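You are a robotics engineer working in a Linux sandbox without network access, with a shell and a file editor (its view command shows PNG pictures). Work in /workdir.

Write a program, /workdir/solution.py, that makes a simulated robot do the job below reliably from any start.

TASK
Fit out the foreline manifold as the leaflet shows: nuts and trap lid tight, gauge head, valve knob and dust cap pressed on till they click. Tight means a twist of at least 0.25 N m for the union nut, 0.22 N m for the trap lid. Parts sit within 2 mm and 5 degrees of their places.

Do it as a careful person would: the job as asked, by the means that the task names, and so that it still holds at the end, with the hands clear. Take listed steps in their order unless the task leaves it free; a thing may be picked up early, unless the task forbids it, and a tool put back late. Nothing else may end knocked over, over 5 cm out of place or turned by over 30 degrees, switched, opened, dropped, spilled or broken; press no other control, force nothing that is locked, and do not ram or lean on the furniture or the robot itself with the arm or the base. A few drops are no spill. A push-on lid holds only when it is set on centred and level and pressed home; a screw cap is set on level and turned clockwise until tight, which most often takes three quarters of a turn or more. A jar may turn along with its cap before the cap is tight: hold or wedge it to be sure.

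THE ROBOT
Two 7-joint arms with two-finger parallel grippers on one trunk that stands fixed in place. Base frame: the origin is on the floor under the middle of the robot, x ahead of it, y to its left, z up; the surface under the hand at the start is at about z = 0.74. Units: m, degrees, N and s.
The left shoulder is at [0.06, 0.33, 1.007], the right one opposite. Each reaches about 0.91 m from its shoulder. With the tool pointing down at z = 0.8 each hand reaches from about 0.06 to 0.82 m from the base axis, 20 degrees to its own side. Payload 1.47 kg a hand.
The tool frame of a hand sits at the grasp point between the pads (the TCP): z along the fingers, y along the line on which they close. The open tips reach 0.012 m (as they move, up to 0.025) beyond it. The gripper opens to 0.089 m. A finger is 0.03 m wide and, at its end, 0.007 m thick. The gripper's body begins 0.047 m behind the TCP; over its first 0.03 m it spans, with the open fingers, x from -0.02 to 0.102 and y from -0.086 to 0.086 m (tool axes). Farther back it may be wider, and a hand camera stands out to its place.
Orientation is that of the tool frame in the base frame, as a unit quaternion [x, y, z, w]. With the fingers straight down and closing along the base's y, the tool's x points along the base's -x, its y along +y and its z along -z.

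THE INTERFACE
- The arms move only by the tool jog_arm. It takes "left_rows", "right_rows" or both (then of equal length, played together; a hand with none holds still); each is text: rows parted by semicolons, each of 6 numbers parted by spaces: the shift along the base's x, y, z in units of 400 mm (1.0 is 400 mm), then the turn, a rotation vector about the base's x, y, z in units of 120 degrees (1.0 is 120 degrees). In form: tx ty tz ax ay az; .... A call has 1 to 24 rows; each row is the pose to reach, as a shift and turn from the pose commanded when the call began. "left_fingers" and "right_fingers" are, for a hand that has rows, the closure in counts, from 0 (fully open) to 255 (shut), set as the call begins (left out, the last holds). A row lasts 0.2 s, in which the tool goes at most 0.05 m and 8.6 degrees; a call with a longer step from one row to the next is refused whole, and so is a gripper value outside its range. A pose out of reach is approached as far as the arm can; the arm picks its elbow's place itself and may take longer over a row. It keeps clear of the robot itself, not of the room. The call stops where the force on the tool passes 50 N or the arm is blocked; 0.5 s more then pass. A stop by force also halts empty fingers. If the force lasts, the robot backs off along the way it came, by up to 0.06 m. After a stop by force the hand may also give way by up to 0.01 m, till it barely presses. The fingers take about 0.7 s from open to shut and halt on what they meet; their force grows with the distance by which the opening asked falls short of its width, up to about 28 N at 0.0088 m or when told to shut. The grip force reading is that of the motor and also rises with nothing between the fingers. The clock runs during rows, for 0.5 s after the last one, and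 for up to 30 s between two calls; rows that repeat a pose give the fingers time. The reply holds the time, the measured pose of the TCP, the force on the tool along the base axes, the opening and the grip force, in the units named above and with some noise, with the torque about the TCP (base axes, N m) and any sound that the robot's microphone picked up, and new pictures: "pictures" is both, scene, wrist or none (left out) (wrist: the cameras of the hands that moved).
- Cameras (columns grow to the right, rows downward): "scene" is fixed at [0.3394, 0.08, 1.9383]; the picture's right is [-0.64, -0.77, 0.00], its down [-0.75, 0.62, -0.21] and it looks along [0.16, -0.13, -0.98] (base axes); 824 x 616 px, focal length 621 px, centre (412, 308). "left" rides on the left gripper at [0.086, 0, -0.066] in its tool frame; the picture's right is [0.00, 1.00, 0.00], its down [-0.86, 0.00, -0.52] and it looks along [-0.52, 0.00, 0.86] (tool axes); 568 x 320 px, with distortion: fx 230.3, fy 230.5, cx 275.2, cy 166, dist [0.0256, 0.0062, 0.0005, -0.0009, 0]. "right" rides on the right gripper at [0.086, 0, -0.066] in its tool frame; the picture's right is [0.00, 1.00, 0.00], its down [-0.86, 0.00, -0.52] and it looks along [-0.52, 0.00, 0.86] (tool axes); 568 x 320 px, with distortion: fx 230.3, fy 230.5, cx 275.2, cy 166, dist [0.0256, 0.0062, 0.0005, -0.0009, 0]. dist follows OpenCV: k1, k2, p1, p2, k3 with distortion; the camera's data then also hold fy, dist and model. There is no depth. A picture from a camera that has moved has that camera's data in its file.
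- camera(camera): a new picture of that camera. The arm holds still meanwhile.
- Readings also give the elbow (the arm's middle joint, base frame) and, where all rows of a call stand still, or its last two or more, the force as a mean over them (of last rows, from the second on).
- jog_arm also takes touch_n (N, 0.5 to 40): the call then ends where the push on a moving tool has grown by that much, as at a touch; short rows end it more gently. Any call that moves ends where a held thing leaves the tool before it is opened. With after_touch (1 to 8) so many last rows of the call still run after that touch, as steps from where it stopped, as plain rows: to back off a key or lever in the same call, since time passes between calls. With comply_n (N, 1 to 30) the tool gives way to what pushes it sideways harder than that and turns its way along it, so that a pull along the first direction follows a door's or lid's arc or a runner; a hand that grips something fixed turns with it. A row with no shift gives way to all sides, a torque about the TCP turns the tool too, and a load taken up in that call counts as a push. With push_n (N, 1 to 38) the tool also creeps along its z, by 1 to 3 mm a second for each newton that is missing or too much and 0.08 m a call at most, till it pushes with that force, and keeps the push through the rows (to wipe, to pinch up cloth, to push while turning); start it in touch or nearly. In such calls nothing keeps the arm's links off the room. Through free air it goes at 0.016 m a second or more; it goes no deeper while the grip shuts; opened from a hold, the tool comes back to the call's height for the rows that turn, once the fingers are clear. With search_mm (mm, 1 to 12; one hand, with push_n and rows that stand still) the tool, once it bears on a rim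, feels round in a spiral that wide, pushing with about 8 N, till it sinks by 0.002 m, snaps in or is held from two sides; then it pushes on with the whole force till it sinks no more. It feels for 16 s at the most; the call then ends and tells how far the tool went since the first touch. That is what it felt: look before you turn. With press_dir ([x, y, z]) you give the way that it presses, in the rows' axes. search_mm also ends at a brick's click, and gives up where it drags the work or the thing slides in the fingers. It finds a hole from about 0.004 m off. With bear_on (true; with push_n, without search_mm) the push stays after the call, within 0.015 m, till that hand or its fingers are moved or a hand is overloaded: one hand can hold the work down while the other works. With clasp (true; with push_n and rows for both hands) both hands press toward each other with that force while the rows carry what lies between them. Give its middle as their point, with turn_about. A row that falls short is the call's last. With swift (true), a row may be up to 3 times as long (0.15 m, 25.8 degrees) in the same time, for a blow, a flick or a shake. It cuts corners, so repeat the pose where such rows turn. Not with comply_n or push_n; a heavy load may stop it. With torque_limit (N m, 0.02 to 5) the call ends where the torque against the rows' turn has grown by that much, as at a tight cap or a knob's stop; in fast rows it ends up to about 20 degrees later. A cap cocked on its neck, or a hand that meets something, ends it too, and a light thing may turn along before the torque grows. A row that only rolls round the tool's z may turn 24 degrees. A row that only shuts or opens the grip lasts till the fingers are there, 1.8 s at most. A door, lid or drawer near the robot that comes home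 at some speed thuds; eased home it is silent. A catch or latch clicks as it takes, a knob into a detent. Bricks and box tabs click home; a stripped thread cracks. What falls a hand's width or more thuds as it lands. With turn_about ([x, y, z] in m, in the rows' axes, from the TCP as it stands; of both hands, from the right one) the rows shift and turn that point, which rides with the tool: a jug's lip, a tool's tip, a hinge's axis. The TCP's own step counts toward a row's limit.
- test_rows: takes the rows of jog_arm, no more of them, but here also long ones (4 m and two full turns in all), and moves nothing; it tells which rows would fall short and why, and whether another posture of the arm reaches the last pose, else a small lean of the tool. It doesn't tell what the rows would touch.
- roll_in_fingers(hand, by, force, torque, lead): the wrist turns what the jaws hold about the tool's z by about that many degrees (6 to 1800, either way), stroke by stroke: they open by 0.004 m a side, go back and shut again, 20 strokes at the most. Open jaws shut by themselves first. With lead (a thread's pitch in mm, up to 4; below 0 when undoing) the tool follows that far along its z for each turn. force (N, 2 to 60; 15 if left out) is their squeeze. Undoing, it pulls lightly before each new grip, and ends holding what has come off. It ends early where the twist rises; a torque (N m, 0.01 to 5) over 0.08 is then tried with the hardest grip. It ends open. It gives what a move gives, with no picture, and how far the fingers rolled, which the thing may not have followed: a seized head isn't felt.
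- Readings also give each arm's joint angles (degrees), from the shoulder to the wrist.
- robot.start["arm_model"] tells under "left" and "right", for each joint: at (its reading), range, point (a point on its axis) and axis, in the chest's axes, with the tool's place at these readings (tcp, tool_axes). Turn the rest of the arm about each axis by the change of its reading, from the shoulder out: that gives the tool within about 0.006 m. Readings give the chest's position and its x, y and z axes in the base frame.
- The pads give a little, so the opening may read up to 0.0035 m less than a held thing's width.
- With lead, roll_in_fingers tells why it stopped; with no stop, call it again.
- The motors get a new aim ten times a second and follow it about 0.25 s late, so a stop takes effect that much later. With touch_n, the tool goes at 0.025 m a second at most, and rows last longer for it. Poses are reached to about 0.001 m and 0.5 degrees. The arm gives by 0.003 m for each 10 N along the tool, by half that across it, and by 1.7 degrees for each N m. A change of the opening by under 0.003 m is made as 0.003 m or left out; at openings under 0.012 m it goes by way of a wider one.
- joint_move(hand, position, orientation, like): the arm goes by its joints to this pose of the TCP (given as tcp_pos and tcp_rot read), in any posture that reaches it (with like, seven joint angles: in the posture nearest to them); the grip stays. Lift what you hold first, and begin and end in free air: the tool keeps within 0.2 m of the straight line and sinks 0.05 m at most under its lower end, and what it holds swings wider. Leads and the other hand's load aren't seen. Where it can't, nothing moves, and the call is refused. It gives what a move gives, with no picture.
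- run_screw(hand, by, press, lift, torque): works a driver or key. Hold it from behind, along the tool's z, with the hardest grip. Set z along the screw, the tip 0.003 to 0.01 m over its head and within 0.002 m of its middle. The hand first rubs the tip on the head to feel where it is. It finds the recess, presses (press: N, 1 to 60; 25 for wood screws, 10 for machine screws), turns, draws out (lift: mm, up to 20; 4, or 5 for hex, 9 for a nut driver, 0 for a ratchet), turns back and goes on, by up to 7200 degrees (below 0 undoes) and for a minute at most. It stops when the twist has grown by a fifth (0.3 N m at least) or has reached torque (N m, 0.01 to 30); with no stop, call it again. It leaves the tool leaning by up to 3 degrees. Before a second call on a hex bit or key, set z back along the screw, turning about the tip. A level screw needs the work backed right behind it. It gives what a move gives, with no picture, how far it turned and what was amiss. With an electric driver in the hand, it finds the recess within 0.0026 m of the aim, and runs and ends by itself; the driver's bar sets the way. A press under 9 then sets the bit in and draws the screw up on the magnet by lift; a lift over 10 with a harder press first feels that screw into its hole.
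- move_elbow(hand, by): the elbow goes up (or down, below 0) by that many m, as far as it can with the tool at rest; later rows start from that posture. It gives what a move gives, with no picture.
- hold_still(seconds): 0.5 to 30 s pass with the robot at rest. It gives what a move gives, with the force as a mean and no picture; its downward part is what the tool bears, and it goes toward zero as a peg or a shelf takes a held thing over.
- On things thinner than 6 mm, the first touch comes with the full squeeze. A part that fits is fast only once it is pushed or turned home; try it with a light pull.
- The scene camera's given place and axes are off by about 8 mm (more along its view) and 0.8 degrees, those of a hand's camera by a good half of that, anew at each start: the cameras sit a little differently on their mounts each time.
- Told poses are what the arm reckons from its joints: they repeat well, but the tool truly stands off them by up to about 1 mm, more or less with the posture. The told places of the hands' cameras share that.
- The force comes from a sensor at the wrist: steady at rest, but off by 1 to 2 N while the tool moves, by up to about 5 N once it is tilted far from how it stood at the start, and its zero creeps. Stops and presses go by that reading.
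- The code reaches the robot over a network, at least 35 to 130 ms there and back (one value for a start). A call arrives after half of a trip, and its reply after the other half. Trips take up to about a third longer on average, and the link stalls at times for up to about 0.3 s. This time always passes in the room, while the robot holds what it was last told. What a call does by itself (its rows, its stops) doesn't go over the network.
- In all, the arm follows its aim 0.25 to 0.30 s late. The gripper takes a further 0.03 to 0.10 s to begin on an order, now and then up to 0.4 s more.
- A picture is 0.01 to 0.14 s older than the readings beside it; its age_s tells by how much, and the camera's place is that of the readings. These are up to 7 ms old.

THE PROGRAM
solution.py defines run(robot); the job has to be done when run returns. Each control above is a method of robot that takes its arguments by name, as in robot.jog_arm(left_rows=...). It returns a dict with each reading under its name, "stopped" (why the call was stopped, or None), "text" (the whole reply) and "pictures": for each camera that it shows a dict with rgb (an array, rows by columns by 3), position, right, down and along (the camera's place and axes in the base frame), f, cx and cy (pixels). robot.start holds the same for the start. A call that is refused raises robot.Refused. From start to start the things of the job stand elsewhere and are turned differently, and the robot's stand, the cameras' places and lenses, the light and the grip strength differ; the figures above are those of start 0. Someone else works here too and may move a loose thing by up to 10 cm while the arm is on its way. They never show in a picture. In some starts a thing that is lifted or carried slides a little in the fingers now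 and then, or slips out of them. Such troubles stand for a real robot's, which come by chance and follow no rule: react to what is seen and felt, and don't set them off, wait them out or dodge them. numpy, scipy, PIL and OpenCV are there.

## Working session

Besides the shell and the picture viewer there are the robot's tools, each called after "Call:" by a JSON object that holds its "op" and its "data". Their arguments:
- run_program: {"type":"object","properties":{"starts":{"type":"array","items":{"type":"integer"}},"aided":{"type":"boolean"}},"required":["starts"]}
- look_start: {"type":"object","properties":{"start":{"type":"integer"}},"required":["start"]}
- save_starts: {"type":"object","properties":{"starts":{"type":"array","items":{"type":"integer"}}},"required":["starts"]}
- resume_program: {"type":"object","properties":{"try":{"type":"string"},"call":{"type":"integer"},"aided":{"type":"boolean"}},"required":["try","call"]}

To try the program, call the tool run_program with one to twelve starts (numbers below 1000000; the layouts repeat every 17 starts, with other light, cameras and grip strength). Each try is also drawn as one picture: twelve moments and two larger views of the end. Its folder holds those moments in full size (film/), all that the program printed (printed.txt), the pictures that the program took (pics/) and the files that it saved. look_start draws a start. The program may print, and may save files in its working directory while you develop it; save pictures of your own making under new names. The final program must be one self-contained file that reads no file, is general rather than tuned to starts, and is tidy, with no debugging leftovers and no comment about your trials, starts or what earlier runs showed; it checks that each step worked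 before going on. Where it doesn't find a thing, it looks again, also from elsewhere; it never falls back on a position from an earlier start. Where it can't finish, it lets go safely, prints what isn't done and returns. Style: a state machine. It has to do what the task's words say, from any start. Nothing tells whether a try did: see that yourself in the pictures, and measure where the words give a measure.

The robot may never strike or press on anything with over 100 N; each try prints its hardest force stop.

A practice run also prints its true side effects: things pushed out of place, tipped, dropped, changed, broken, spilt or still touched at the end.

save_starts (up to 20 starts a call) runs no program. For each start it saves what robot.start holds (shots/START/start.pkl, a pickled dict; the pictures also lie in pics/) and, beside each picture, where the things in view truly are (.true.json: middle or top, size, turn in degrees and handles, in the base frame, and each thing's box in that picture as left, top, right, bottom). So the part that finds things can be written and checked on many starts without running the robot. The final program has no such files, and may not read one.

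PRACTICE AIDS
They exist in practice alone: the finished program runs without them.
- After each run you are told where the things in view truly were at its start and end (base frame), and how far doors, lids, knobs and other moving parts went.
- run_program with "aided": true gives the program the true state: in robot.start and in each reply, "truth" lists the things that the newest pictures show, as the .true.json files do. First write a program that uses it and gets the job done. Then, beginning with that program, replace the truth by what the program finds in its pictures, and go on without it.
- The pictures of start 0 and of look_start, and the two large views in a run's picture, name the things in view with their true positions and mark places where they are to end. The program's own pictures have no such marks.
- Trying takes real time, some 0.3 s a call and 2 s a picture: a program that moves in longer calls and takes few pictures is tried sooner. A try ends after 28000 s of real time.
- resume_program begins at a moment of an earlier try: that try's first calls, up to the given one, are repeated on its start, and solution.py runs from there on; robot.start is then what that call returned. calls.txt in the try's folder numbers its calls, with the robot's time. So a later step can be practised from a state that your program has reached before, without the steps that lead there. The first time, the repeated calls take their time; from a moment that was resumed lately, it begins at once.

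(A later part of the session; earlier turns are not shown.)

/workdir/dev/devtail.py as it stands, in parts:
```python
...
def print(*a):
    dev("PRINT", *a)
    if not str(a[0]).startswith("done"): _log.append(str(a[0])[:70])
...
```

Call:
{"op": "run_program", "data": {"starts": [181,188,189,190,191,192,193,194,195,196,197,198], "aided": false}}

```text
start 181: the program ran to its end; ended at 1496 s after 852 calls; force stops 0; side effects: none; picture: runs/040_start181/film.png
truly, at the start (base frame, m): small centring ring middle [0.534, -0.055, 0.745], turned 45.0 degrees; gauge tube middle [0.579, -0.312, 0.766], turned -119.0 degrees; small centring ring middle [0.579, 0.282, 0.745], turned 10.0 degrees; valve housing middle [0.707, 0.189, 0.763], turned -113.0 degrees; small centring ring middle [0.545, 0.187, 0.745], turned -160.0 degrees; blanking stopper middle [0.448, -0.267, 0.756], turned 157.0 degrees; small centring ring middle [0.711, 0.037, 0.745], turned -122.0 degrees; hose nozzle middle [0.714, -0.043, 0.765], turned -133.0 degrees; drying cartridge middle [0.509, 0.318, 0.763], turned 71.0 degrees; large centring ring middle [0.474, 0.4, 0.745], turned 126.0 degrees; union nut middle [0.607, 0.441, 0.752], turned -167.0 degrees; union nut middle [0.514, 0.069, 0.752], turned -147.0 degrees; union nut middle [0.47, 0.211, 0.752], turned -54.0 degrees; union nut middle [0.418, 0.06, 0.752], turned 36.0 degrees; gauge head middle [0.464, -0.043, 0.758], turned 50.0 degrees; valve knob middle [0.451, -0.13, 0.748], turned -177.0 degrees
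truly, at the end (base frame, m): gauge tube middle [0.625, 0.1, 0.821], turned 176.0 degrees; valve housing middle [0.625, 0.02, 0.818], turned 158.0 degrees; blanking stopper middle [0.626, -0.06, 0.811], turned 157.0 degrees; hose nozzle middle [0.625, -0.14, 0.82], turned -135.0 degrees; union nut middle [0.625, -0.14, 0.793], turned 109.0 degrees; union nut middle [0.625, -0.06, 0.793], turned 145.0 degrees; union nut middle [0.625, 0.1, 0.793], turned -11.0 degrees; union nut middle [0.625, 0.02, 0.793], turned -3.0 degrees; gauge head middle [0.625, 0.1, 0.855], turned -9.0 degrees; valve knob middle [0.625, 0.02, 0.839], turned -179.0 degrees; dust cap middle [0.625, -0.14, 0.837], turned 37.0 degrees; trap lid middle [0.625, 0.182, 0.819], turned -17.0 degrees; yellow plug middle [0.432, 0.544, 0.746], turned 0.0 degrees; orange plug middle [0.474, 0.544, 0.746], turned 0.0 degrees; green plug middle [0.516, 0.544, 0.746], turned 0.0 degrees
done: drying cartridge on the trap port
done: large ring on the trap port
done: small ring on the gauge port
done: small ring on the vent port
done: small ring on the spare port
setback: the small ring on the pump port does not go on
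done: small ring on the pump port
done: blanking stopper on the spare port
done: valve housing on the vent port
done: gauge tube on the gauge port
done: hose nozzle on the pump port
done: union nut on the gauge port
done: union nut on the vent port
done: union nut on the spare port
done: trap lid on the trap port
done: union nut on the pump port
done: gauge head on the gauge port
done: valve knob on the vent port
done: dust cap on the pump port
the manifold is fitted out

start 188: the program ran to its end; ended at 1243 s after 721 calls; force stops 0; side effects: none; picture: runs/040_start188/film.png
truly, at the start (base frame, m): small centring ring middle [0.38, 0.049, 0.745], turned -70.0 degrees; gauge tube middle [0.429, -0.098, 0.766], turned -109.0 degrees; small centring ring middle [0.661, 0.209, 0.745], turned 48.0 degrees; valve housing middle [0.547, -0.291, 0.763], turned 36.0 degrees; small centring ring middle [0.67, 0.039, 0.745], turned 127.0 degrees; blanking stopper middle [0.671, -0.102, 0.756], turned -172.0 degrees; small centring ring middle [0.493, 0.09, 0.745], turned 104.0 degrees; hose nozzle middle [0.432, -0.259, 0.765], turned -135.0 degrees; drying cartridge middle [0.405, 0.357, 0.763], turned 16.0 degrees; large centring ring middle [0.494, 0.351, 0.745], turned 124.0 degrees; union nut middle [0.436, 0.249, 0.752], turned -119.0 degrees; union nut middle [0.752, 0.382, 0.752], turned -123.0 degrees; union nut middle [0.477, 0.161, 0.752], turned -146.0 degrees; union nut middle [0.339, -0.044, 0.752], turned 50.0 degrees; gauge head middle [0.461, 0.007, 0.758], turned 116.0 degrees; valve knob middle [0.374, -0.171, 0.748], turned -133.0 degrees
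truly, at the end (base frame, m): gauge tube middle [0.575, 0.099, 0.821], turned -81.0 degrees; valve housing middle [0.575, 0.02, 0.818], turned 31.0 degrees; blanking stopper middle [0.575, -0.06, 0.811], turned 138.0 degrees; hose nozzle middle [0.575, -0.14, 0.82], turned -136.0 degrees; union nut middle [0.575, -0.06, 0.793], turned -29.0 degrees; union nut middle [0.575, -0.14, 0.793], turned -74.0 degrees; union nut middle [0.575, 0.1, 0.793], turned 160.0 degrees; union nut middle [0.575, 0.02, 0.793], turned 139.0 degrees; gauge head middle [0.575, 0.099, 0.855], turned 85.0 degrees; valve knob middle [0.575, 0.02, 0.839], turned -150.0 degrees; dust cap middle [0.575, -0.14, 0.837], turned 10.0 degrees; trap lid middle [0.575, 0.182, 0.819], turned -150.0 degrees; yellow plug middle [0.382, 0.544, 0.746], turned 0.0 degrees; orange plug middle [0.424, 0.544, 0.746], turned 0.0 degrees; green plug middle [0.466, 0.544, 0.746], turned 0.0 degrees
done: drying cartridge on the trap port
done: large ring on the trap port
done: small ring on the gauge port
done: small ring on the vent port
done: small ring on the spare port
done: small ring on the pump port
done: gauge tube on the gauge port
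done: valve housing on the vent port
done: blanking stopper on the spare port
done: hose nozzle on the pump port
done: union nut on the gauge port
done: union nut on the vent port
done: union nut on the spare port
done: trap lid on the trap port
done: union nut on the pump port
done: gauge head on the gauge port
done: valve knob on the vent port
done: dust cap on the pump port
the manifold is fitted out

start 189: the program ran to its end; ended at 1185 s after 703 calls; force stops 0; side effects: none; picture: runs/040_start189/film.png
truly, at the start (base frame, m): small centring ring middle [0.428, 0.233, 0.745], turned 134.0 degrees; gauge tube middle [0.409, -0.179, 0.766], turned -93.0 degrees; small centring ring middle [0.339, 0.488, 0.745], turned -99.0 degrees; valve housing middle [0.338, -0.27, 0.763], turned 98.0 degrees; small centring ring middle [0.644, -0.078, 0.745], turned 103.0 degrees; blanking stopper middle [0.458, -0.308, 0.756], turned 121.0 degrees; small centring ring middle [0.625, 0.229, 0.745], turned 0.0 degrees; hose nozzle middle [0.607, 0.075, 0.765], turned 36.0 degrees; drying cartridge middle [0.584, 0.361, 0.763], turned -50.0 degrees; large centring ring middle [0.414, 0.422, 0.745], turned 93.0 degrees; union nut middle [0.354, 0.332, 0.752], turned 114.0 degrees; union nut middle [0.516, 0.497, 0.752], turned -163.0 degrees; union nut middle [0.287, 0.149, 0.752], turned -170.0 degrees; union nut middle [0.405, 0.131, 0.752], turned -148.0 degrees; gauge head middle [0.4, -0.015, 0.758], turned 77.0 degrees; valve knob middle [0.342, -0.205, 0.748], turned -103.0 degrees
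truly, at the end (base frame, m): gauge tube middle [0.525, 0.15, 0.821], turned -66.0 degrees; valve housing middle [0.525, 0.071, 0.818], turned 96.0 degrees; blanking stopper middle [0.526, -0.009, 0.811], turned 118.0 degrees; hose nozzle middle [0.525, -0.09, 0.82], turned 80.0 degrees; union nut middle [0.525, -0.01, 0.793], turned 108.0 degrees; union nut middle [0.525, -0.09, 0.793], turned 174.0 degrees; union nut middle [0.525, 0.07, 0.793], turned 155.0 degrees; union nut middle [0.525, 0.15, 0.793], turned 180.0 degrees; gauge head middle [0.525, 0.15, 0.855], turned 54.0 degrees; valve knob middle [0.525, 0.071, 0.839], turned -102.0 degrees; dust cap middle [0.525, -0.09, 0.837], turned -95.0 degrees; trap lid middle [0.525, 0.232, 0.819], turned -57.0 degrees; yellow plug middle [0.332, 0.594, 0.746], turned 0.0 degrees; orange plug middle [0.374, 0.594, 0.746], turned 0.0 degrees; green plug middle [0.416, 0.594, 0.746], turned 0.0 degrees
done: drying cartridge on the trap port
done: large ring on the trap port
done: small ring on the gauge port
done: small ring on the vent port
done: small ring on the spare port
done: small ring on the pump port
done: gauge tube on the gauge port
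done: valve housing on the vent port
done: blanking stopper on the spare port
done: hose nozzle on the pump port
done: trap lid on the trap port
done: union nut on the gauge port
done: union nut on the vent port
done: union nut on the spare port
done: union nut on the pump port
done: gauge head on the gauge port
done: valve knob on the vent port
done: dust cap on the pump port
the manifold is fitted out

start 190: the program ran to its end; ended at 1444 s after 799 calls; force stops 0; side effects: none; picture: runs/040_start190/film.png
truly, at the start (base frame, m): small centring ring middle [0.551, 0.142, 0.745], turned 135.0 degrees; gauge tube middle [0.617, -0.304, 0.766], turned 39.0 degrees; small centring ring middle [0.424, 0.376, 0.745], turned -42.0 degrees; valve housing middle [0.798, 0.127, 0.763], turned 81.0 degrees; small centring ring middle [0.575, 0.238, 0.745], turned -92.0 degrees; blanking stopper middle [0.429, -0.389, 0.756], turned -151.0 degrees; small centring ring middle [0.534, -0.155, 0.745], turned -178.0 degrees; hose nozzle middle [0.699, -0.107, 0.765], turned -45.0 degrees; drying cartridge middle [0.637, 0.3, 0.763], turned -137.0 degrees; large centring ring middle [0.707, -0.007, 0.745], turned -95.0 degrees; union nut middle [0.719, 0.368, 0.752], turned -54.0 degrees; union nut middle [0.464, 0.188, 0.752], turned 95.0 degrees; union nut middle [0.426, 0.076, 0.752], turned -94.0 degrees; union nut middle [0.488, -0.023, 0.752], turned -175.0 degrees; gauge head middle [0.506, -0.217, 0.758], turned -173.0 degrees; valve knob middle [0.547, -0.366, 0.748], turned 127.0 degrees
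truly, at the end (base frame, m): gauge tube middle [0.625, 0.05, 0.821], turned 23.0 degrees; valve housing middle [0.626, -0.031, 0.818], turned 7.0 degrees; blanking stopper middle [0.625, -0.11, 0.811], turned -42.0 degrees; hose nozzle middle [0.625, -0.19, 0.82], turned 36.0 degrees; union nut middle [0.625, -0.19, 0.793], turned -105.0 degrees; union nut middle [0.625, -0.11, 0.793], turned 20.0 degrees; union nut middle [0.625, -0.03, 0.793], turned -125.0 degrees; union nut middle [0.625, 0.05, 0.793], turned 160.0 degrees; gauge head middle [0.625, 0.05, 0.856], turned 132.0 degrees; valve knob middle [0.626, -0.031, 0.839], turned -108.0 degrees; dust cap middle [0.625, -0.19, 0.837], turned 177.0 degrees; trap lid middle [0.625, 0.132, 0.819], turned 125.0 degrees; yellow plug middle [0.432, 0.494, 0.746], turned 0.0 degrees; orange plug middle [0.474, 0.494, 0.746], turned 0.0 degrees
done: drying cartridge on the trap port
done: small ring on the gauge port
done: small ring on the vent port
done: small ring on the spare port
done: large ring on the trap port
done: small ring on the pump port
done: blanking stopper on the spare port
done: hose nozzle on the pump port
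done: gauge tube on the gauge port
done: valve housing on the vent port
done: trap lid on the trap port
done: union nut on the gauge port
done: union nut on the vent port
done: union nut on the spare port
done: union nut on the pump port
done: valve knob on the vent port
done: gauge head on the gauge port
done: dust cap on the pump port
the manifold is fitted out

start 191: the program ran to its end; ended at 1441 s after 826 calls; force stops 0; side effects: none; picture: runs/040_start191/film.png
truly, at the start (base frame, m): small centring ring middle [0.569, -0.109, 0.745], turned 101.0 degrees; gauge tube middle [0.668, -0.3, 0.766], turned -170.0 degrees; small centring ring middle [0.56, 0.189, 0.745], turned 39.0 degrees; valve housing middle [0.566, -0.208, 0.763], turned -48.0 degrees; small centring ring middle [0.493, -0.148, 0.745], turned 74.0 degrees; blanking stopper middle [0.516, -0.4, 0.756], turned 26.0 degrees; small centring ring middle [0.587, -0.301, 0.745], turned -169.0 degrees; hose nozzle middle [0.774, -0.004, 0.765], turned -138.0 degrees; drying cartridge middle [0.585, 0.348, 0.763], turned 140.0 degrees; large centring ring middle [0.785, 0.316, 0.745], turned -107.0 degrees; union nut middle [0.667, 0.311, 0.752], turned 135.0 degrees; union nut middle [0.522, 0.078, 0.752], turned -112.0 degrees; union nut middle [0.568, -0.015, 0.752], turned -84.0 degrees; union nut middle [0.779, 0.144, 0.752], turned 35.0 degrees; gauge head middle [0.497, -0.259, 0.758], turned -76.0 degrees; valve knob middle [0.597, -0.408, 0.748], turned -21.0 degrees
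truly, at the end (base frame, m): gauge tube middle [0.676, 0.05, 0.821], turned -124.0 degrees; valve housing middle [0.676, -0.03, 0.818], turned -2.0 degrees; blanking stopper middle [0.675, -0.11, 0.811], turned 25.0 degrees; hose nozzle middle [0.675, -0.189, 0.82], turned -169.0 degrees; union nut middle [0.675, -0.11, 0.793], turned 152.0 degrees; union nut middle [0.675, 0.05, 0.793], turned -57.0 degrees; union nut middle [0.675, -0.03, 0.793], turned -121.0 degrees; union nut middle [0.675, -0.19, 0.793], turned -10.0 degrees; gauge head middle [0.676, 0.05, 0.855], turned -32.0 degrees; valve knob middle [0.676, -0.03, 0.839], turned 77.0 degrees; dust cap middle [0.675, -0.189, 0.837], turned 109.0 degrees; trap lid middle [0.675, 0.132, 0.819], turned 41.0 degrees
done: drying cartridge on the trap port
done: small ring on the gauge port
done: small ring on the vent port
done: small ring on the spare port
done: small ring on the pump port
done: large ring on the trap port
done: valve housing on the vent port
done: blanking stopper on the spare port
done: hose nozzle on the pump port
done: gauge tube on the gauge port
done: union nut on the gauge port
done: union nut on the vent port
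done: trap lid on the trap port
done: union nut on the spare port
done: union nut on the pump port
done: valve knob on the vent port
done: dust cap on the pump port
done: gauge head on the gauge port
the manifold is fitted out

start 192: the program ran to its end; ended at 1314 s after 762 calls; force stops 0; side effects: none; picture: runs/040_start192/film.png
truly, at the start (base frame, m): small centring ring middle [0.736, -0.064, 0.745], turned -58.0 degrees; gauge tube middle [0.531, -0.181, 0.766], turned 149.0 degrees; small centring ring middle [0.673, 0.22, 0.745], turned 28.0 degrees; valve housing middle [0.524, -0.076, 0.763], turned 86.0 degrees; small centring ring middle [0.428, -0.011, 0.745], turned -156.0 degrees; blanking stopper middle [0.5, -0.313, 0.756], turned -4.0 degrees; small centring ring middle [0.726, 0.016, 0.745], turned 167.0 degrees; hose nozzle middle [0.426, -0.128, 0.765], turned -102.0 degrees; drying cartridge middle [0.712, 0.145, 0.763], turned -61.0 degrees; large centring ring middle [0.534, 0.189, 0.745], turned 53.0 degrees; union nut middle [0.428, 0.21, 0.752], turned -96.0 degrees; union nut middle [0.419, 0.129, 0.752], turned -100.0 degrees; union nut middle [0.532, 0.098, 0.752], turned 173.0 degrees; union nut middle [0.526, 0.296, 0.752], turned -62.0 degrees; gauge head middle [0.456, -0.207, 0.758], turned -73.0 degrees; valve knob middle [0.693, -0.261, 0.748], turned -122.0 degrees
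truly, at the end (base frame, m): gauge tube middle [0.625, 0.05, 0.821], turned -154.0 degrees; valve housing middle [0.625, -0.03, 0.818], turned 138.0 degrees; blanking stopper middle [0.626, -0.111, 0.811], turned 63.0 degrees; hose nozzle middle [0.625, -0.19, 0.82], turned -102.0 degrees; union nut middle [0.625, -0.03, 0.793], turned -123.0 degrees; union nut middle [0.625, 0.05, 0.793], turned -44.0 degrees; union nut middle [0.625, -0.11, 0.793], turned 116.0 degrees; union nut middle [0.625, -0.19, 0.793], turned 9.0 degrees; gauge head middle [0.625, 0.05, 0.855], turned 11.0 degrees; valve knob middle [0.625, -0.03, 0.839], turned -148.0 degrees; dust cap middle [0.625, -0.19, 0.837], turned -104.0 degrees; trap lid middle [0.625, 0.132, 0.819], turned 94.0 degrees; yellow plug middle [0.432, 0.494, 0.746], turned 0.0 degrees; orange plug middle [0.474, 0.494, 0.746], turned 0.0 degrees
done: drying cartridge on the trap port
setback: the fingers shut to 0 mm on the large ring
done: large ring on the trap port
done: small ring on the gauge port
done: small ring on the vent port
done: small ring on the spare port
done: small ring on the pump port
done: gauge tube on the gauge port
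done: valve housing on the vent port
done: blanking stopper on the spare port
done: hose nozzle on the pump port
done: union nut on the gauge port
done: union nut on the vent port
done: union nut on the spare port
done: trap lid on the trap port
done: union nut on the pump port
done: gauge head on the gauge port
done: valve knob on the vent port
done: dust cap on the pump port
the manifold is fitted out

start 193: the program ran to its end; ended at 1207 s after 686 calls; force stops 0; side effects: none; picture: runs/040_start193/film.png
truly, at the start (base frame, m): small centring ring middle [0.468, 0.085, 0.745], turned -86.0 degrees; gauge tube middle [0.449, -0.388, 0.766], turned 87.0 degrees; small centring ring middle [0.706, -0.162, 0.745], turned -130.0 degrees; valve housing middle [0.527, -0.324, 0.763], turned 26.0 degrees; small centring ring middle [0.704, -0.09, 0.745], turned -127.0 degrees; blanking stopper middle [0.689, -0.234, 0.756], turned 152.0 degrees; small centring ring middle [0.494, -0.498, 0.745], turned -62.0 degrees; hose nozzle middle [0.72, -0.449, 0.765], turned -146.0 degrees; drying cartridge middle [0.673, 0.138, 0.763], turned -70.0 degrees; large centring ring middle [0.6, 0.216, 0.745], turned 166.0 degrees; union nut middle [0.516, 0.277, 0.752], turned 12.0 degrees; union nut middle [0.449, 0.006, 0.752], turned 107.0 degrees; union nut middle [0.533, 0.019, 0.752], turned -10.0 degrees; union nut middle [0.522, -0.091, 0.752], turned -43.0 degrees; gauge head middle [0.526, -0.175, 0.758], turned -9.0 degrees; valve knob middle [0.641, -0.387, 0.748], turned 170.0 degrees
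truly, at the end (base frame, m): gauge tube middle [0.625, -0.05, 0.821], turned 86.0 degrees; valve housing middle [0.626, -0.13, 0.818], turned 125.0 degrees; blanking stopper middle [0.625, -0.21, 0.811], turned -137.0 degrees; hose nozzle middle [0.625, -0.29, 0.82], turned -146.0 degrees; union nut middle [0.625, -0.29, 0.793], turned -35.0 degrees; union nut middle [0.625, -0.05, 0.793], turned -150.0 degrees; union nut middle [0.625, -0.21, 0.793], turned -69.0 degrees; union nut middle [0.625, -0.13, 0.793], turned -86.0 degrees; gauge head middle [0.625, -0.05, 0.855], turned -37.0 degrees; valve knob middle [0.626, -0.13, 0.839], turned -53.0 degrees; dust cap middle [0.625, -0.29, 0.837], turned -76.0 degrees; trap lid middle [0.625, 0.032, 0.819], turned 164.0 degrees; yellow plug middle [0.432, 0.394, 0.746], turned 0.0 degrees; orange plug middle [0.474, 0.394, 0.746], turned 0.0 degrees
done: drying cartridge on the trap port
done: large ring on the trap port
done: small ring on the gauge port
done: small ring on the vent port
done: small ring on the spare port
setback: the small ring on the pump port does not go on
done: small ring on the pump port
done: gauge tube on the gauge port
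done: valve housing on the vent port
done: blanking stopper on the spare port
done: hose nozzle on the pump port
done: trap lid on the trap port
done: union nut on the gauge port
done: union nut on the vent port
done: union nut on the spare port
done: union nut on the pump port
done: gauge head on the gauge port
done: valve knob on the vent port
done: dust cap on the pump port
the manifold is fitted out

start 194: the program ran to its end; ended at 1358 s after 753 calls; force stops 0; side effects: none; picture: runs/040_start194/film.png
truly, at the start (base frame, m): small centring ring middle [0.733, 0.126, 0.745], turned 5.0 degrees; gauge tube middle [0.547, -0.325, 0.766], turned 134.0 degrees; small centring ring middle [0.767, -0.104, 0.745], turned -95.0 degrees; valve housing middle [0.541, -0.25, 0.763], turned 51.0 degrees; small centring ring middle [0.591, -0.082, 0.745], turned -13.0 degrees; blanking stopper middle [0.573, -0.435, 0.756], turned -169.0 degrees; small centring ring middle [0.563, 0.008, 0.745], turned -89.0 degrees; hose nozzle middle [0.746, -0.29, 0.765], turned -95.0 degrees; drying cartridge middle [0.536, 0.257, 0.763], turned -55.0 degrees; large centring ring middle [0.598, 0.13, 0.745], turned -56.0 degrees; union nut middle [0.621, 0.284, 0.752], turned 72.0 degrees; union nut middle [0.737, 0.225, 0.752], turned 138.0 degrees; union nut middle [0.491, -0.015, 0.752], turned -100.0 degrees; union nut middle [0.49, -0.105, 0.752], turned -178.0 degrees; gauge head middle [0.483, 0.082, 0.758], turned -100.0 degrees; valve knob middle [0.472, -0.454, 0.748], turned -150.0 degrees
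truly, at the end (base frame, m): gauge tube middle [0.676, -0.05, 0.821], turned 133.0 degrees; valve housing middle [0.675, -0.129, 0.818], turned 52.0 degrees; blanking stopper middle [0.675, -0.211, 0.811], turned -168.0 degrees; hose nozzle middle [0.675, -0.29, 0.82], turned -29.0 degrees; union nut middle [0.675, -0.29, 0.793], turned 55.0 degrees; union nut middle [0.675, -0.21, 0.793], turned -180.0 degrees; union nut middle [0.675, -0.05, 0.793], turned -89.0 degrees; union nut middle [0.675, -0.13, 0.793], turned 111.0 degrees; gauge head middle [0.676, -0.05, 0.855], turned -154.0 degrees; valve knob middle [0.675, -0.129, 0.839], turned -33.0 degrees; dust cap middle [0.675, -0.29, 0.837], turned -13.0 degrees; trap lid middle [0.675, 0.032, 0.819], turned -81.0 degrees
done: drying cartridge on the trap port
setback: a finger met something over the large ring
done: large ring on the trap port
done: small ring on the gauge port
done: small ring on the vent port
done: small ring on the spare port
done: small ring on the pump port
done: gauge tube on the gauge port
done: valve housing on the vent port
done: blanking stopper on the spare port
done: hose nozzle on the pump port
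done: union nut on the gauge port
done: union nut on the vent port
done: trap lid on the trap port
done: union nut on the spare port
done: union nut on the pump port
done: gauge head on the gauge port
done: valve knob on the vent port
done: dust cap on the pump port
the manifold is fitted out

start 195: the program ran to its end; ended at 1248 s after 709 calls; force stops 0; side effects: none; picture: runs/040_start195/film.png
truly, at the start (base frame, m): small centring ring middle [0.438, 0.141, 0.745], turned 44.0 degrees; gauge tube middle [0.363, -0.397, 0.766], turned -72.0 degrees; small centring ring middle [0.248, -0.272, 0.745], turned 56.0 degrees; valve housing middle [0.346, -0.205, 0.763], turned -107.0 degrees; small centring ring middle [0.516, 0.062, 0.745], turned 57.0 degrees; blanking stopper middle [0.513, -0.146, 0.756], turned -42.0 degrees; small centring ring middle [0.239, -0.447, 0.745], turned 164.0 degrees; hose nozzle middle [0.52, -0.349, 0.765], turned -119.0 degrees; drying cartridge middle [0.321, 0.121, 0.763], turned 30.0 degrees; large centring ring middle [0.245, 0.166, 0.745], turned 83.0 degrees; union nut middle [0.557, 0.168, 0.752], turned -108.0 degrees; union nut middle [0.286, 0.032, 0.752], turned -47.0 degrees; union nut middle [0.36, 0.274, 0.752], turned 123.0 degrees; union nut middle [0.508, -0.033, 0.752], turned -94.0 degrees; gauge head middle [0.303, -0.059, 0.758], turned -13.0 degrees; valve knob middle [0.338, -0.297, 0.748], turned 27.0 degrees
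truly, at the end (base frame, m): small centring ring middle [0.425, -0.29, 0.792], turned 44.0 degrees; gauge tube middle [0.426, -0.049, 0.821], turned -70.0 degrees; small centring ring middle [0.425, -0.129, 0.792], turned 58.0 degrees; valve housing middle [0.425, -0.13, 0.818], turned -31.0 degrees; blanking stopper middle [0.425, -0.21, 0.811], turned 25.0 degrees; hose nozzle middle [0.425, -0.29, 0.82], turned -127.0 degrees; union nut middle [0.425, -0.21, 0.793], turned -107.0 degrees; union nut middle [0.425, -0.05, 0.793], turned -100.0 degrees; union nut middle [0.425, -0.13, 0.793], turned 65.0 degrees; union nut middle [0.425, -0.29, 0.793], turned 177.0 degrees; gauge head middle [0.426, -0.049, 0.855], turned -51.0 degrees; valve knob middle [0.425, -0.13, 0.839], turned 161.0 degrees; dust cap middle [0.425, -0.29, 0.837], turned -17.0 degrees; trap lid middle [0.425, 0.032, 0.819], turned 103.0 degrees
done: drying cartridge on the trap port
done: large ring on the trap port
done: small ring on the gauge port
done: small ring on the vent port
done: small ring on the spare port
done: small ring on the pump port
done: gauge tube on the gauge port
done: valve housing on the vent port
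done: blanking stopper on the spare port
done: hose nozzle on the pump port
done: trap lid on the trap port
done: union nut on the gauge port
done: union nut on the vent port
done: union nut on the spare port
done: union nut on the pump port
done: gauge head on the gauge port
done: valve knob on the vent port
done: dust cap on the pump port
the manifold is fitted out

start 196: the program ran to its end; ended at 1328 s after 794 calls; force stops 1, the hardest at 50 N; side effects: none; picture: runs/040_start196/film.png
truly, at the start (base frame, m): small centring ring middle [0.501, 0.239, 0.745], turned -111.0 degrees; gauge tube middle [0.479, -0.087, 0.766], turned 2.0 degrees; small centring ring middle [0.467, -0.014, 0.745], turned 161.0 degrees; valve housing middle [0.403, 0.092, 0.763], turned 163.0 degrees; small centring ring middle [0.388, -0.027, 0.745], turned -145.0 degrees; blanking stopper middle [0.399, -0.099, 0.756], turned 175.0 degrees; small centring ring middle [0.653, 0.164, 0.745], turned -104.0 degrees; hose nozzle middle [0.505, -0.197, 0.765], turned -54.0 degrees; drying cartridge middle [0.707, 0.282, 0.763], turned 49.0 degrees; large centring ring middle [0.61, 0.362, 0.745], turned 158.0 degrees; union nut middle [0.443, 0.403, 0.752], turned -113.0 degrees; union nut middle [0.487, 0.125, 0.752], turned -110.0 degrees; union nut middle [0.643, 0.048, 0.752], turned -152.0 degrees; union nut middle [0.427, 0.317, 0.752], turned 132.0 degrees; gauge head middle [0.651, -0.075, 0.758], turned -79.0 degrees; valve knob middle [0.419, -0.262, 0.748], turned -163.0 degrees
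truly, at the end (base frame, m): gauge tube middle [0.575, 0.101, 0.821], turned -49.0 degrees; valve housing middle [0.575, 0.02, 0.818], turned 162.0 degrees; blanking stopper middle [0.576, -0.06, 0.811], turned 171.0 degrees; hose nozzle middle [0.575, -0.14, 0.82], turned 30.0 degrees; union nut middle [0.575, -0.14, 0.793], turned -158.0 degrees; union nut middle [0.575, 0.1, 0.793], turned -170.0 degrees; union nut middle [0.575, 0.02, 0.793], turned 161.0 degrees; union nut middle [0.575, -0.06, 0.793], turned 100.0 degrees; gauge head middle [0.575, 0.101, 0.855], turned 68.0 degrees; valve knob middle [0.575, 0.02, 0.839], turned 166.0 degrees; dust cap middle [0.575, -0.14, 0.837], turned -133.0 degrees; trap lid middle [0.575, 0.182, 0.819], turned -113.0 degrees; yellow plug middle [0.382, 0.544, 0.746], turned 0.0 degrees; orange plug middle [0.424, 0.544, 0.746], turned 0.0 degrees; green plug middle [0.466, 0.544, 0.746], turned 0.0 degrees
done: drying cartridge on the trap port
done: large ring on the trap port
setback: the fingers shut to 0 mm on the small ring
done: small ring on the gauge port
done: small ring on the vent port
done: small ring on the spare port
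done: small ring on the pump port
done: gauge tube on the gauge port
done: valve housing on the vent port
done: blanking stopper on the spare port
done: hose nozzle on the pump port
done: union nut on the gauge port
done: union nut on the vent port
done: union nut on the spare port
done: union nut on the pump port
done: trap lid on the trap port
done: valve knob on the vent port
done: dust cap on the pump port
done: gauge head on the gauge port
the manifold is fitted out

start 197: the program ran to its end; ended at 1433 s after 820 calls; force stops 0; side effects: none; picture: runs/040_start197/film.png
truly, at the start (base frame, m): small centring ring middle [0.486, 0.239, 0.745], turned 20.0 degrees; gauge tube middle [0.896, -0.318, 0.766], turned -134.0 degrees; small centring ring middle [0.759, -0.043, 0.745], turned 156.0 degrees; valve housing middle [0.574, -0.162, 0.763], turned 14.0 degrees; small centring ring middle [0.5, -0.099, 0.745], turned 19.0 degrees; blanking stopper middle [0.692, -0.447, 0.756], turned -139.0 degrees; small centring ring middle [0.593, -0.092, 0.745], turned -17.0 degrees; hose nozzle middle [0.581, -0.015, 0.765], turned 142.0 degrees; drying cartridge middle [0.756, -0.13, 0.763], turned 128.0 degrees; large centring ring middle [0.599, 0.111, 0.745], turned 9.0 degrees; union nut middle [0.734, 0.187, 0.752], turned -57.0 degrees; union nut middle [0.645, 0.205, 0.752], turned -71.0 degrees; union nut middle [0.518, 0.068, 0.752], turned -57.0 degrees; union nut middle [0.492, -0.027, 0.752], turned -71.0 degrees; gauge head middle [0.472, -0.289, 0.758], turned -157.0 degrees; valve knob middle [0.754, -0.239, 0.748], turned -159.0 degrees
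truly, at the end (base frame, m): gauge tube middle [0.676, 0.0, 0.821], turned -64.0 degrees; valve housing middle [0.675, -0.08, 0.818], turned -34.0 degrees; blanking stopper middle [0.675, -0.16, 0.811], turned -57.0 degrees; hose nozzle middle [0.675, -0.24, 0.82], turned 91.0 degrees; union nut middle [0.675, -0.24, 0.793], turned -96.0 degrees; union nut middle [0.675, -0.16, 0.793], turned -74.0 degrees; union nut middle [0.675, 0.0, 0.793], turned -52.0 degrees; union nut middle [0.675, -0.08, 0.793], turned -141.0 degrees; gauge head middle [0.676, 0.0, 0.855], turned -41.0 degrees; valve knob middle [0.675, -0.08, 0.839], turned -47.0 degrees; dust cap middle [0.675, -0.24, 0.837], turned 40.0 degrees; trap lid middle [0.675, 0.082, 0.819], turned -121.0 degrees; yellow plug middle [0.482, 0.444, 0.746], turned 0.0 degrees
setback: something stands where the bench seemed free
done: drying cartridge on the trap port
setback: the large ring is not where it was seen
done: large ring on the trap port
done: small ring on the gauge port
done: small ring on the vent port
done: small ring on the spare port
done: small ring on the pump port
done: valve housing on the vent port
done: blanking stopper on the spare port
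done: hose nozzle on the pump port
done: gauge tube on the gauge port
done: union nut on the gauge port
done: union nut on the vent port
done: trap lid on the trap port
done: union nut on the spare port
done: union nut on the pump port
done: gauge head on the gauge port
done: valve knob on the vent port
done: dust cap on the pump port
the manifold is fitted out

start 198: the program ran to its end; ended at 1425 s after 834 calls; force stops 0; side effects: none; picture: runs/040_start198/film.png
truly, at the start (base frame, m): small centring ring middle [0.534, -0.055, 0.745], turned 45.0 degrees; gauge tube middle [0.579, -0.312, 0.766], turned -119.0 degrees; small centring ring middle [0.579, 0.282, 0.745], turned 10.0 degrees; valve housing middle [0.707, 0.189, 0.763], turned -113.0 degrees; small centring ring middle [0.545, 0.187, 0.745], turned -160.0 degrees; blanking stopper middle [0.448, -0.267, 0.756], turned 157.0 degrees; small centring ring middle [0.711, 0.037, 0.745], turned -122.0 degrees; hose nozzle middle [0.714, -0.043, 0.765], turned -133.0 degrees; drying cartridge middle [0.509, 0.318, 0.763], turned 71.0 degrees; large centring ring middle [0.474, 0.4, 0.745], turned 126.0 degrees; union nut middle [0.607, 0.441, 0.752], turned -167.0 degrees; union nut middle [0.514, 0.069, 0.752], turned -147.0 degrees; union nut middle [0.47, 0.211, 0.752], turned -54.0 degrees; union nut middle [0.418, 0.06, 0.752], turned 36.0 degrees; gauge head middle [0.464, -0.043, 0.758], turned 50.0 degrees; valve knob middle [0.451, -0.13, 0.748], turned -177.0 degrees
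truly, at the end (base frame, m): gauge tube middle [0.625, 0.099, 0.821], turned 151.0 degrees; valve housing middle [0.625, 0.019, 0.818], turned -170.0 degrees; blanking stopper middle [0.626, -0.06, 0.811], turned 107.0 degrees; hose nozzle middle [0.625, -0.14, 0.82], turned 169.0 degrees; union nut middle [0.625, -0.14, 0.793], turned -179.0 degrees; union nut middle [0.625, 0.1, 0.793], turned 152.0 degrees; union nut middle [0.625, -0.06, 0.793], turned -82.0 degrees; union nut middle [0.625, 0.02, 0.793], turned -10.0 degrees; gauge head middle [0.625, 0.099, 0.855], turned -17.0 degrees; valve knob middle [0.625, 0.019, 0.839], turned -178.0 degrees; dust cap middle [0.625, -0.14, 0.837], turned 46.0 degrees; trap lid middle [0.625, 0.182, 0.819], turned 60.0 degrees; yellow plug middle [0.432, 0.544, 0.746], turned 0.0 degrees; orange plug middle [0.474, 0.544, 0.746], turned 0.0 degrees; green plug middle [0.516, 0.544, 0.746], turned 0.0 degrees
done: drying cartridge on the trap port
setback: the large ring left the fingers
done: large ring on the trap port
done: small ring on the gauge port
done: small ring on the vent port
done: small ring on the spare port
done: small ring on the pump port
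done: blanking stopper on the spare port
done: valve housing on the vent port
done: hose nozzle on the pump port
done: gauge tube on the gauge port
setback: the union nut left the fingers
done: union nut on the gauge port
done: union nut on the vent port
done: union nut on the spare port
done: trap lid on the trap port
setback: the union nut left the fingers
done: union nut on the pump port
done: gauge head on the gauge port
done: valve knob on the vent port
done: dust cap on the pump port
the manifold is fitted out
```

```bash
cd /workdir; md5sum solution.py dev/final_v10.py runs/040_start198/solution.py; grep -n "dev(\|#dev\|sabotage\|checkpoint\|open(\|pickle\|truth" solution.py; grep -n "^import\|^from" solution.py; grep -n "#" solution.py | head -40; sed -n 1,25p solution.py; for s in 181 188 189 190 191 192 193 194 195 196 197 198; do echo $s $(grep -c "^done" runs/040_start$s/printed.txt) $(tail -1 runs/040_start$s/printed.txt); done
python - <<'E'
from PIL import Image
im=Image.open('/workdir/runs/040_start198/film.png'); print(im.size)
import os; print(sorted(os.listdir('/workdir/runs/040_start198/film')))
E
```

```text
931ec27dbbc009180c503517f759bb2c  solution.py
931ec27dbbc009180c503517f759bb2c  dev/final_v10.py
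931ec27dbbc009180c503517f759bb2c  runs/040_start198/solution.py
8:import itertools
9:from contextlib import suppress
10:from dataclasses import dataclass, field, replace
11:from functools import cached_property, lru_cache
13:import cv2
14:import numpy as np
15:from scipy import ndimage
16:from scipy.optimize import least_squares
17:from scipy.spatial import ConvexHull
18:from scipy.spatial.transform import Rotation
47:# ---------------------------------------------------------------- shapes
49:# Each finish has two shades: that of faces which look up, and that of the others.
50:# A shade is a lightness, a warmth and a greenness against the bench top.
374:# ---------------------------------------------------------------- pictures
549:# ---------------------------------------------------------------- the manifold and its leaflet
666:# ---------------------------------------------------------------- finding loose parts by their colours
938:# ---------------------------------------------------------------- the arms
1222:# ---------------------------------------------------------------- grips and free ways
1549:# ---------------------------------------------------------------- camera calibration
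1583:# ---------------------------------------------------------------- the job
1698:    # ------------------------------------------------------------ what is known
1796:    # ------------------------------------------------------------ moves that several states use
1826:    # ------------------------------------------------------------ states: finding the work
1913:    # ------------------------------------------------------------ states: choosing and finding a part
2043:    # ------------------------------------------------------------ states: taking and carrying
2160:    # ------------------------------------------------------------ states: fitting a part
2392:    # ------------------------------------------------------------ setbacks and the end
"""Fits out the foreline manifold in the order of its leaflet.

Every part is a solid of revolution. One model of each serves to find it in a
picture, to measure it on the bench or on its port, and to keep the hand clear
of it. A state machine (Job) takes the parts one at a time.
Lengths are in metres and angles in degrees unless a comment says otherwise.
"""
import itertools
from contextlib import suppress
from dataclasses import dataclass, field, replace
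from functools import cached_property, lru_cache

import cv2
import numpy as np
from scipy import ndimage
from scipy.optimize import least_squares
from scipy.spatial import ConvexHull
from scipy.spatial.transform import Rotation

MM = 0.001
UP = np.array([0.0, 0.0, 1.0])
BENCH = 0.74


def unit(v):
181 18 the manifold is fitted out
188 18 the manifold is fitted out
189 18 the manifold is fitted out
190 18 the manifold is fitted out
191 18 the manifold is fitted out
192 18 the manifold is fitted out
193 18 the manifold is fitted out
194 18 the manifold is fitted out
195 18 the manifold is fitted out
196 18 the manifold is fitted out
197 18 the manifold is fitted out
198 18 the manifold is fitted out
(1280, 1000)
['00_0s.png', '01_39s.png', '02_86s.png', '03_144s.png', '04_226s.png', '05_353s.png', '06_493s.png', '07_640s.png', '08_798s.png', '09_984s.png', '10_1212s.png', '11_1425s.png']
```

View /workdir/runs/040_start198/film.png

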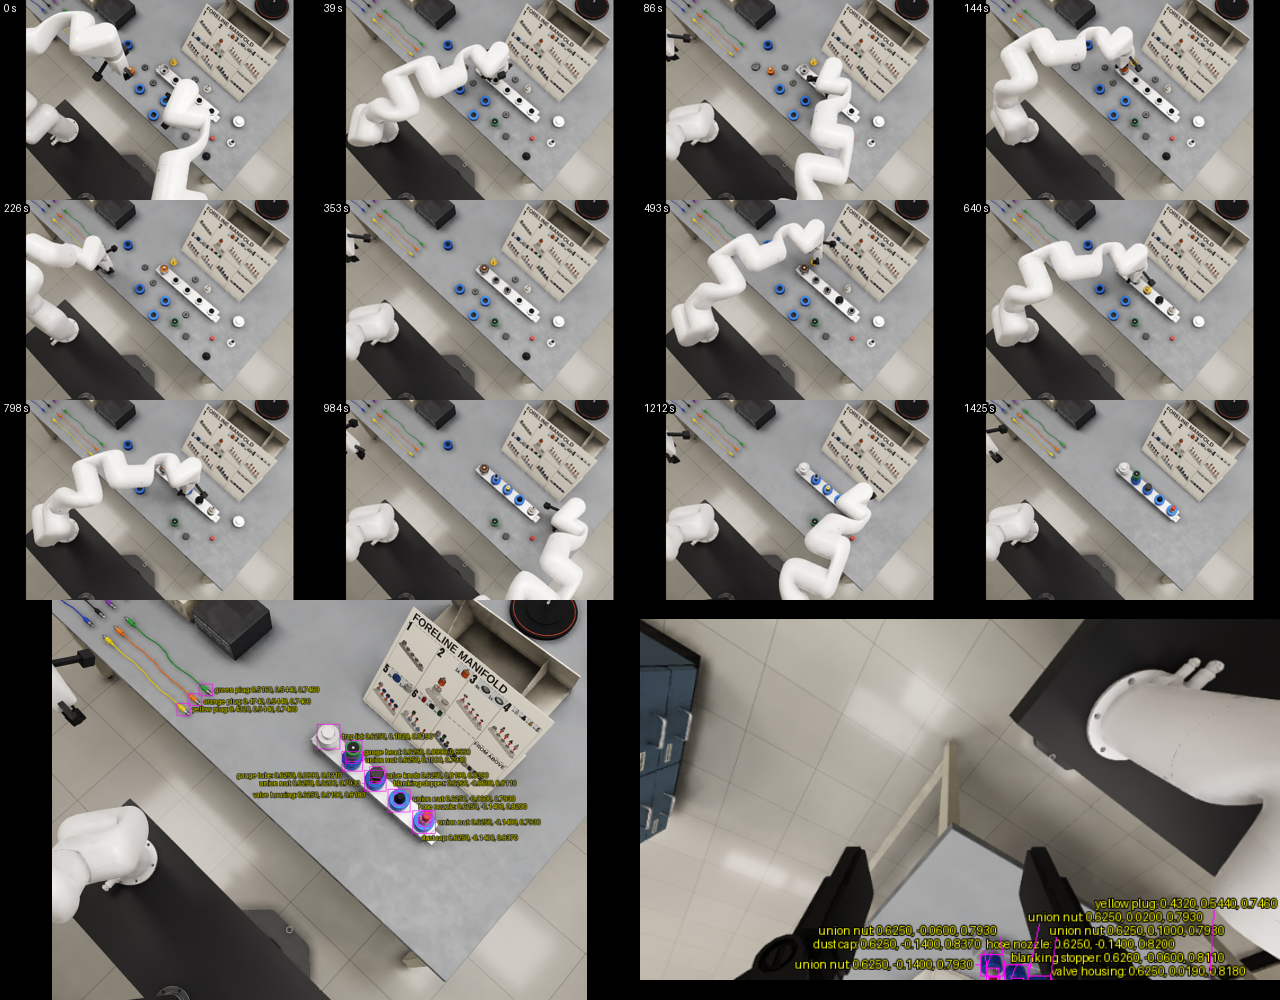

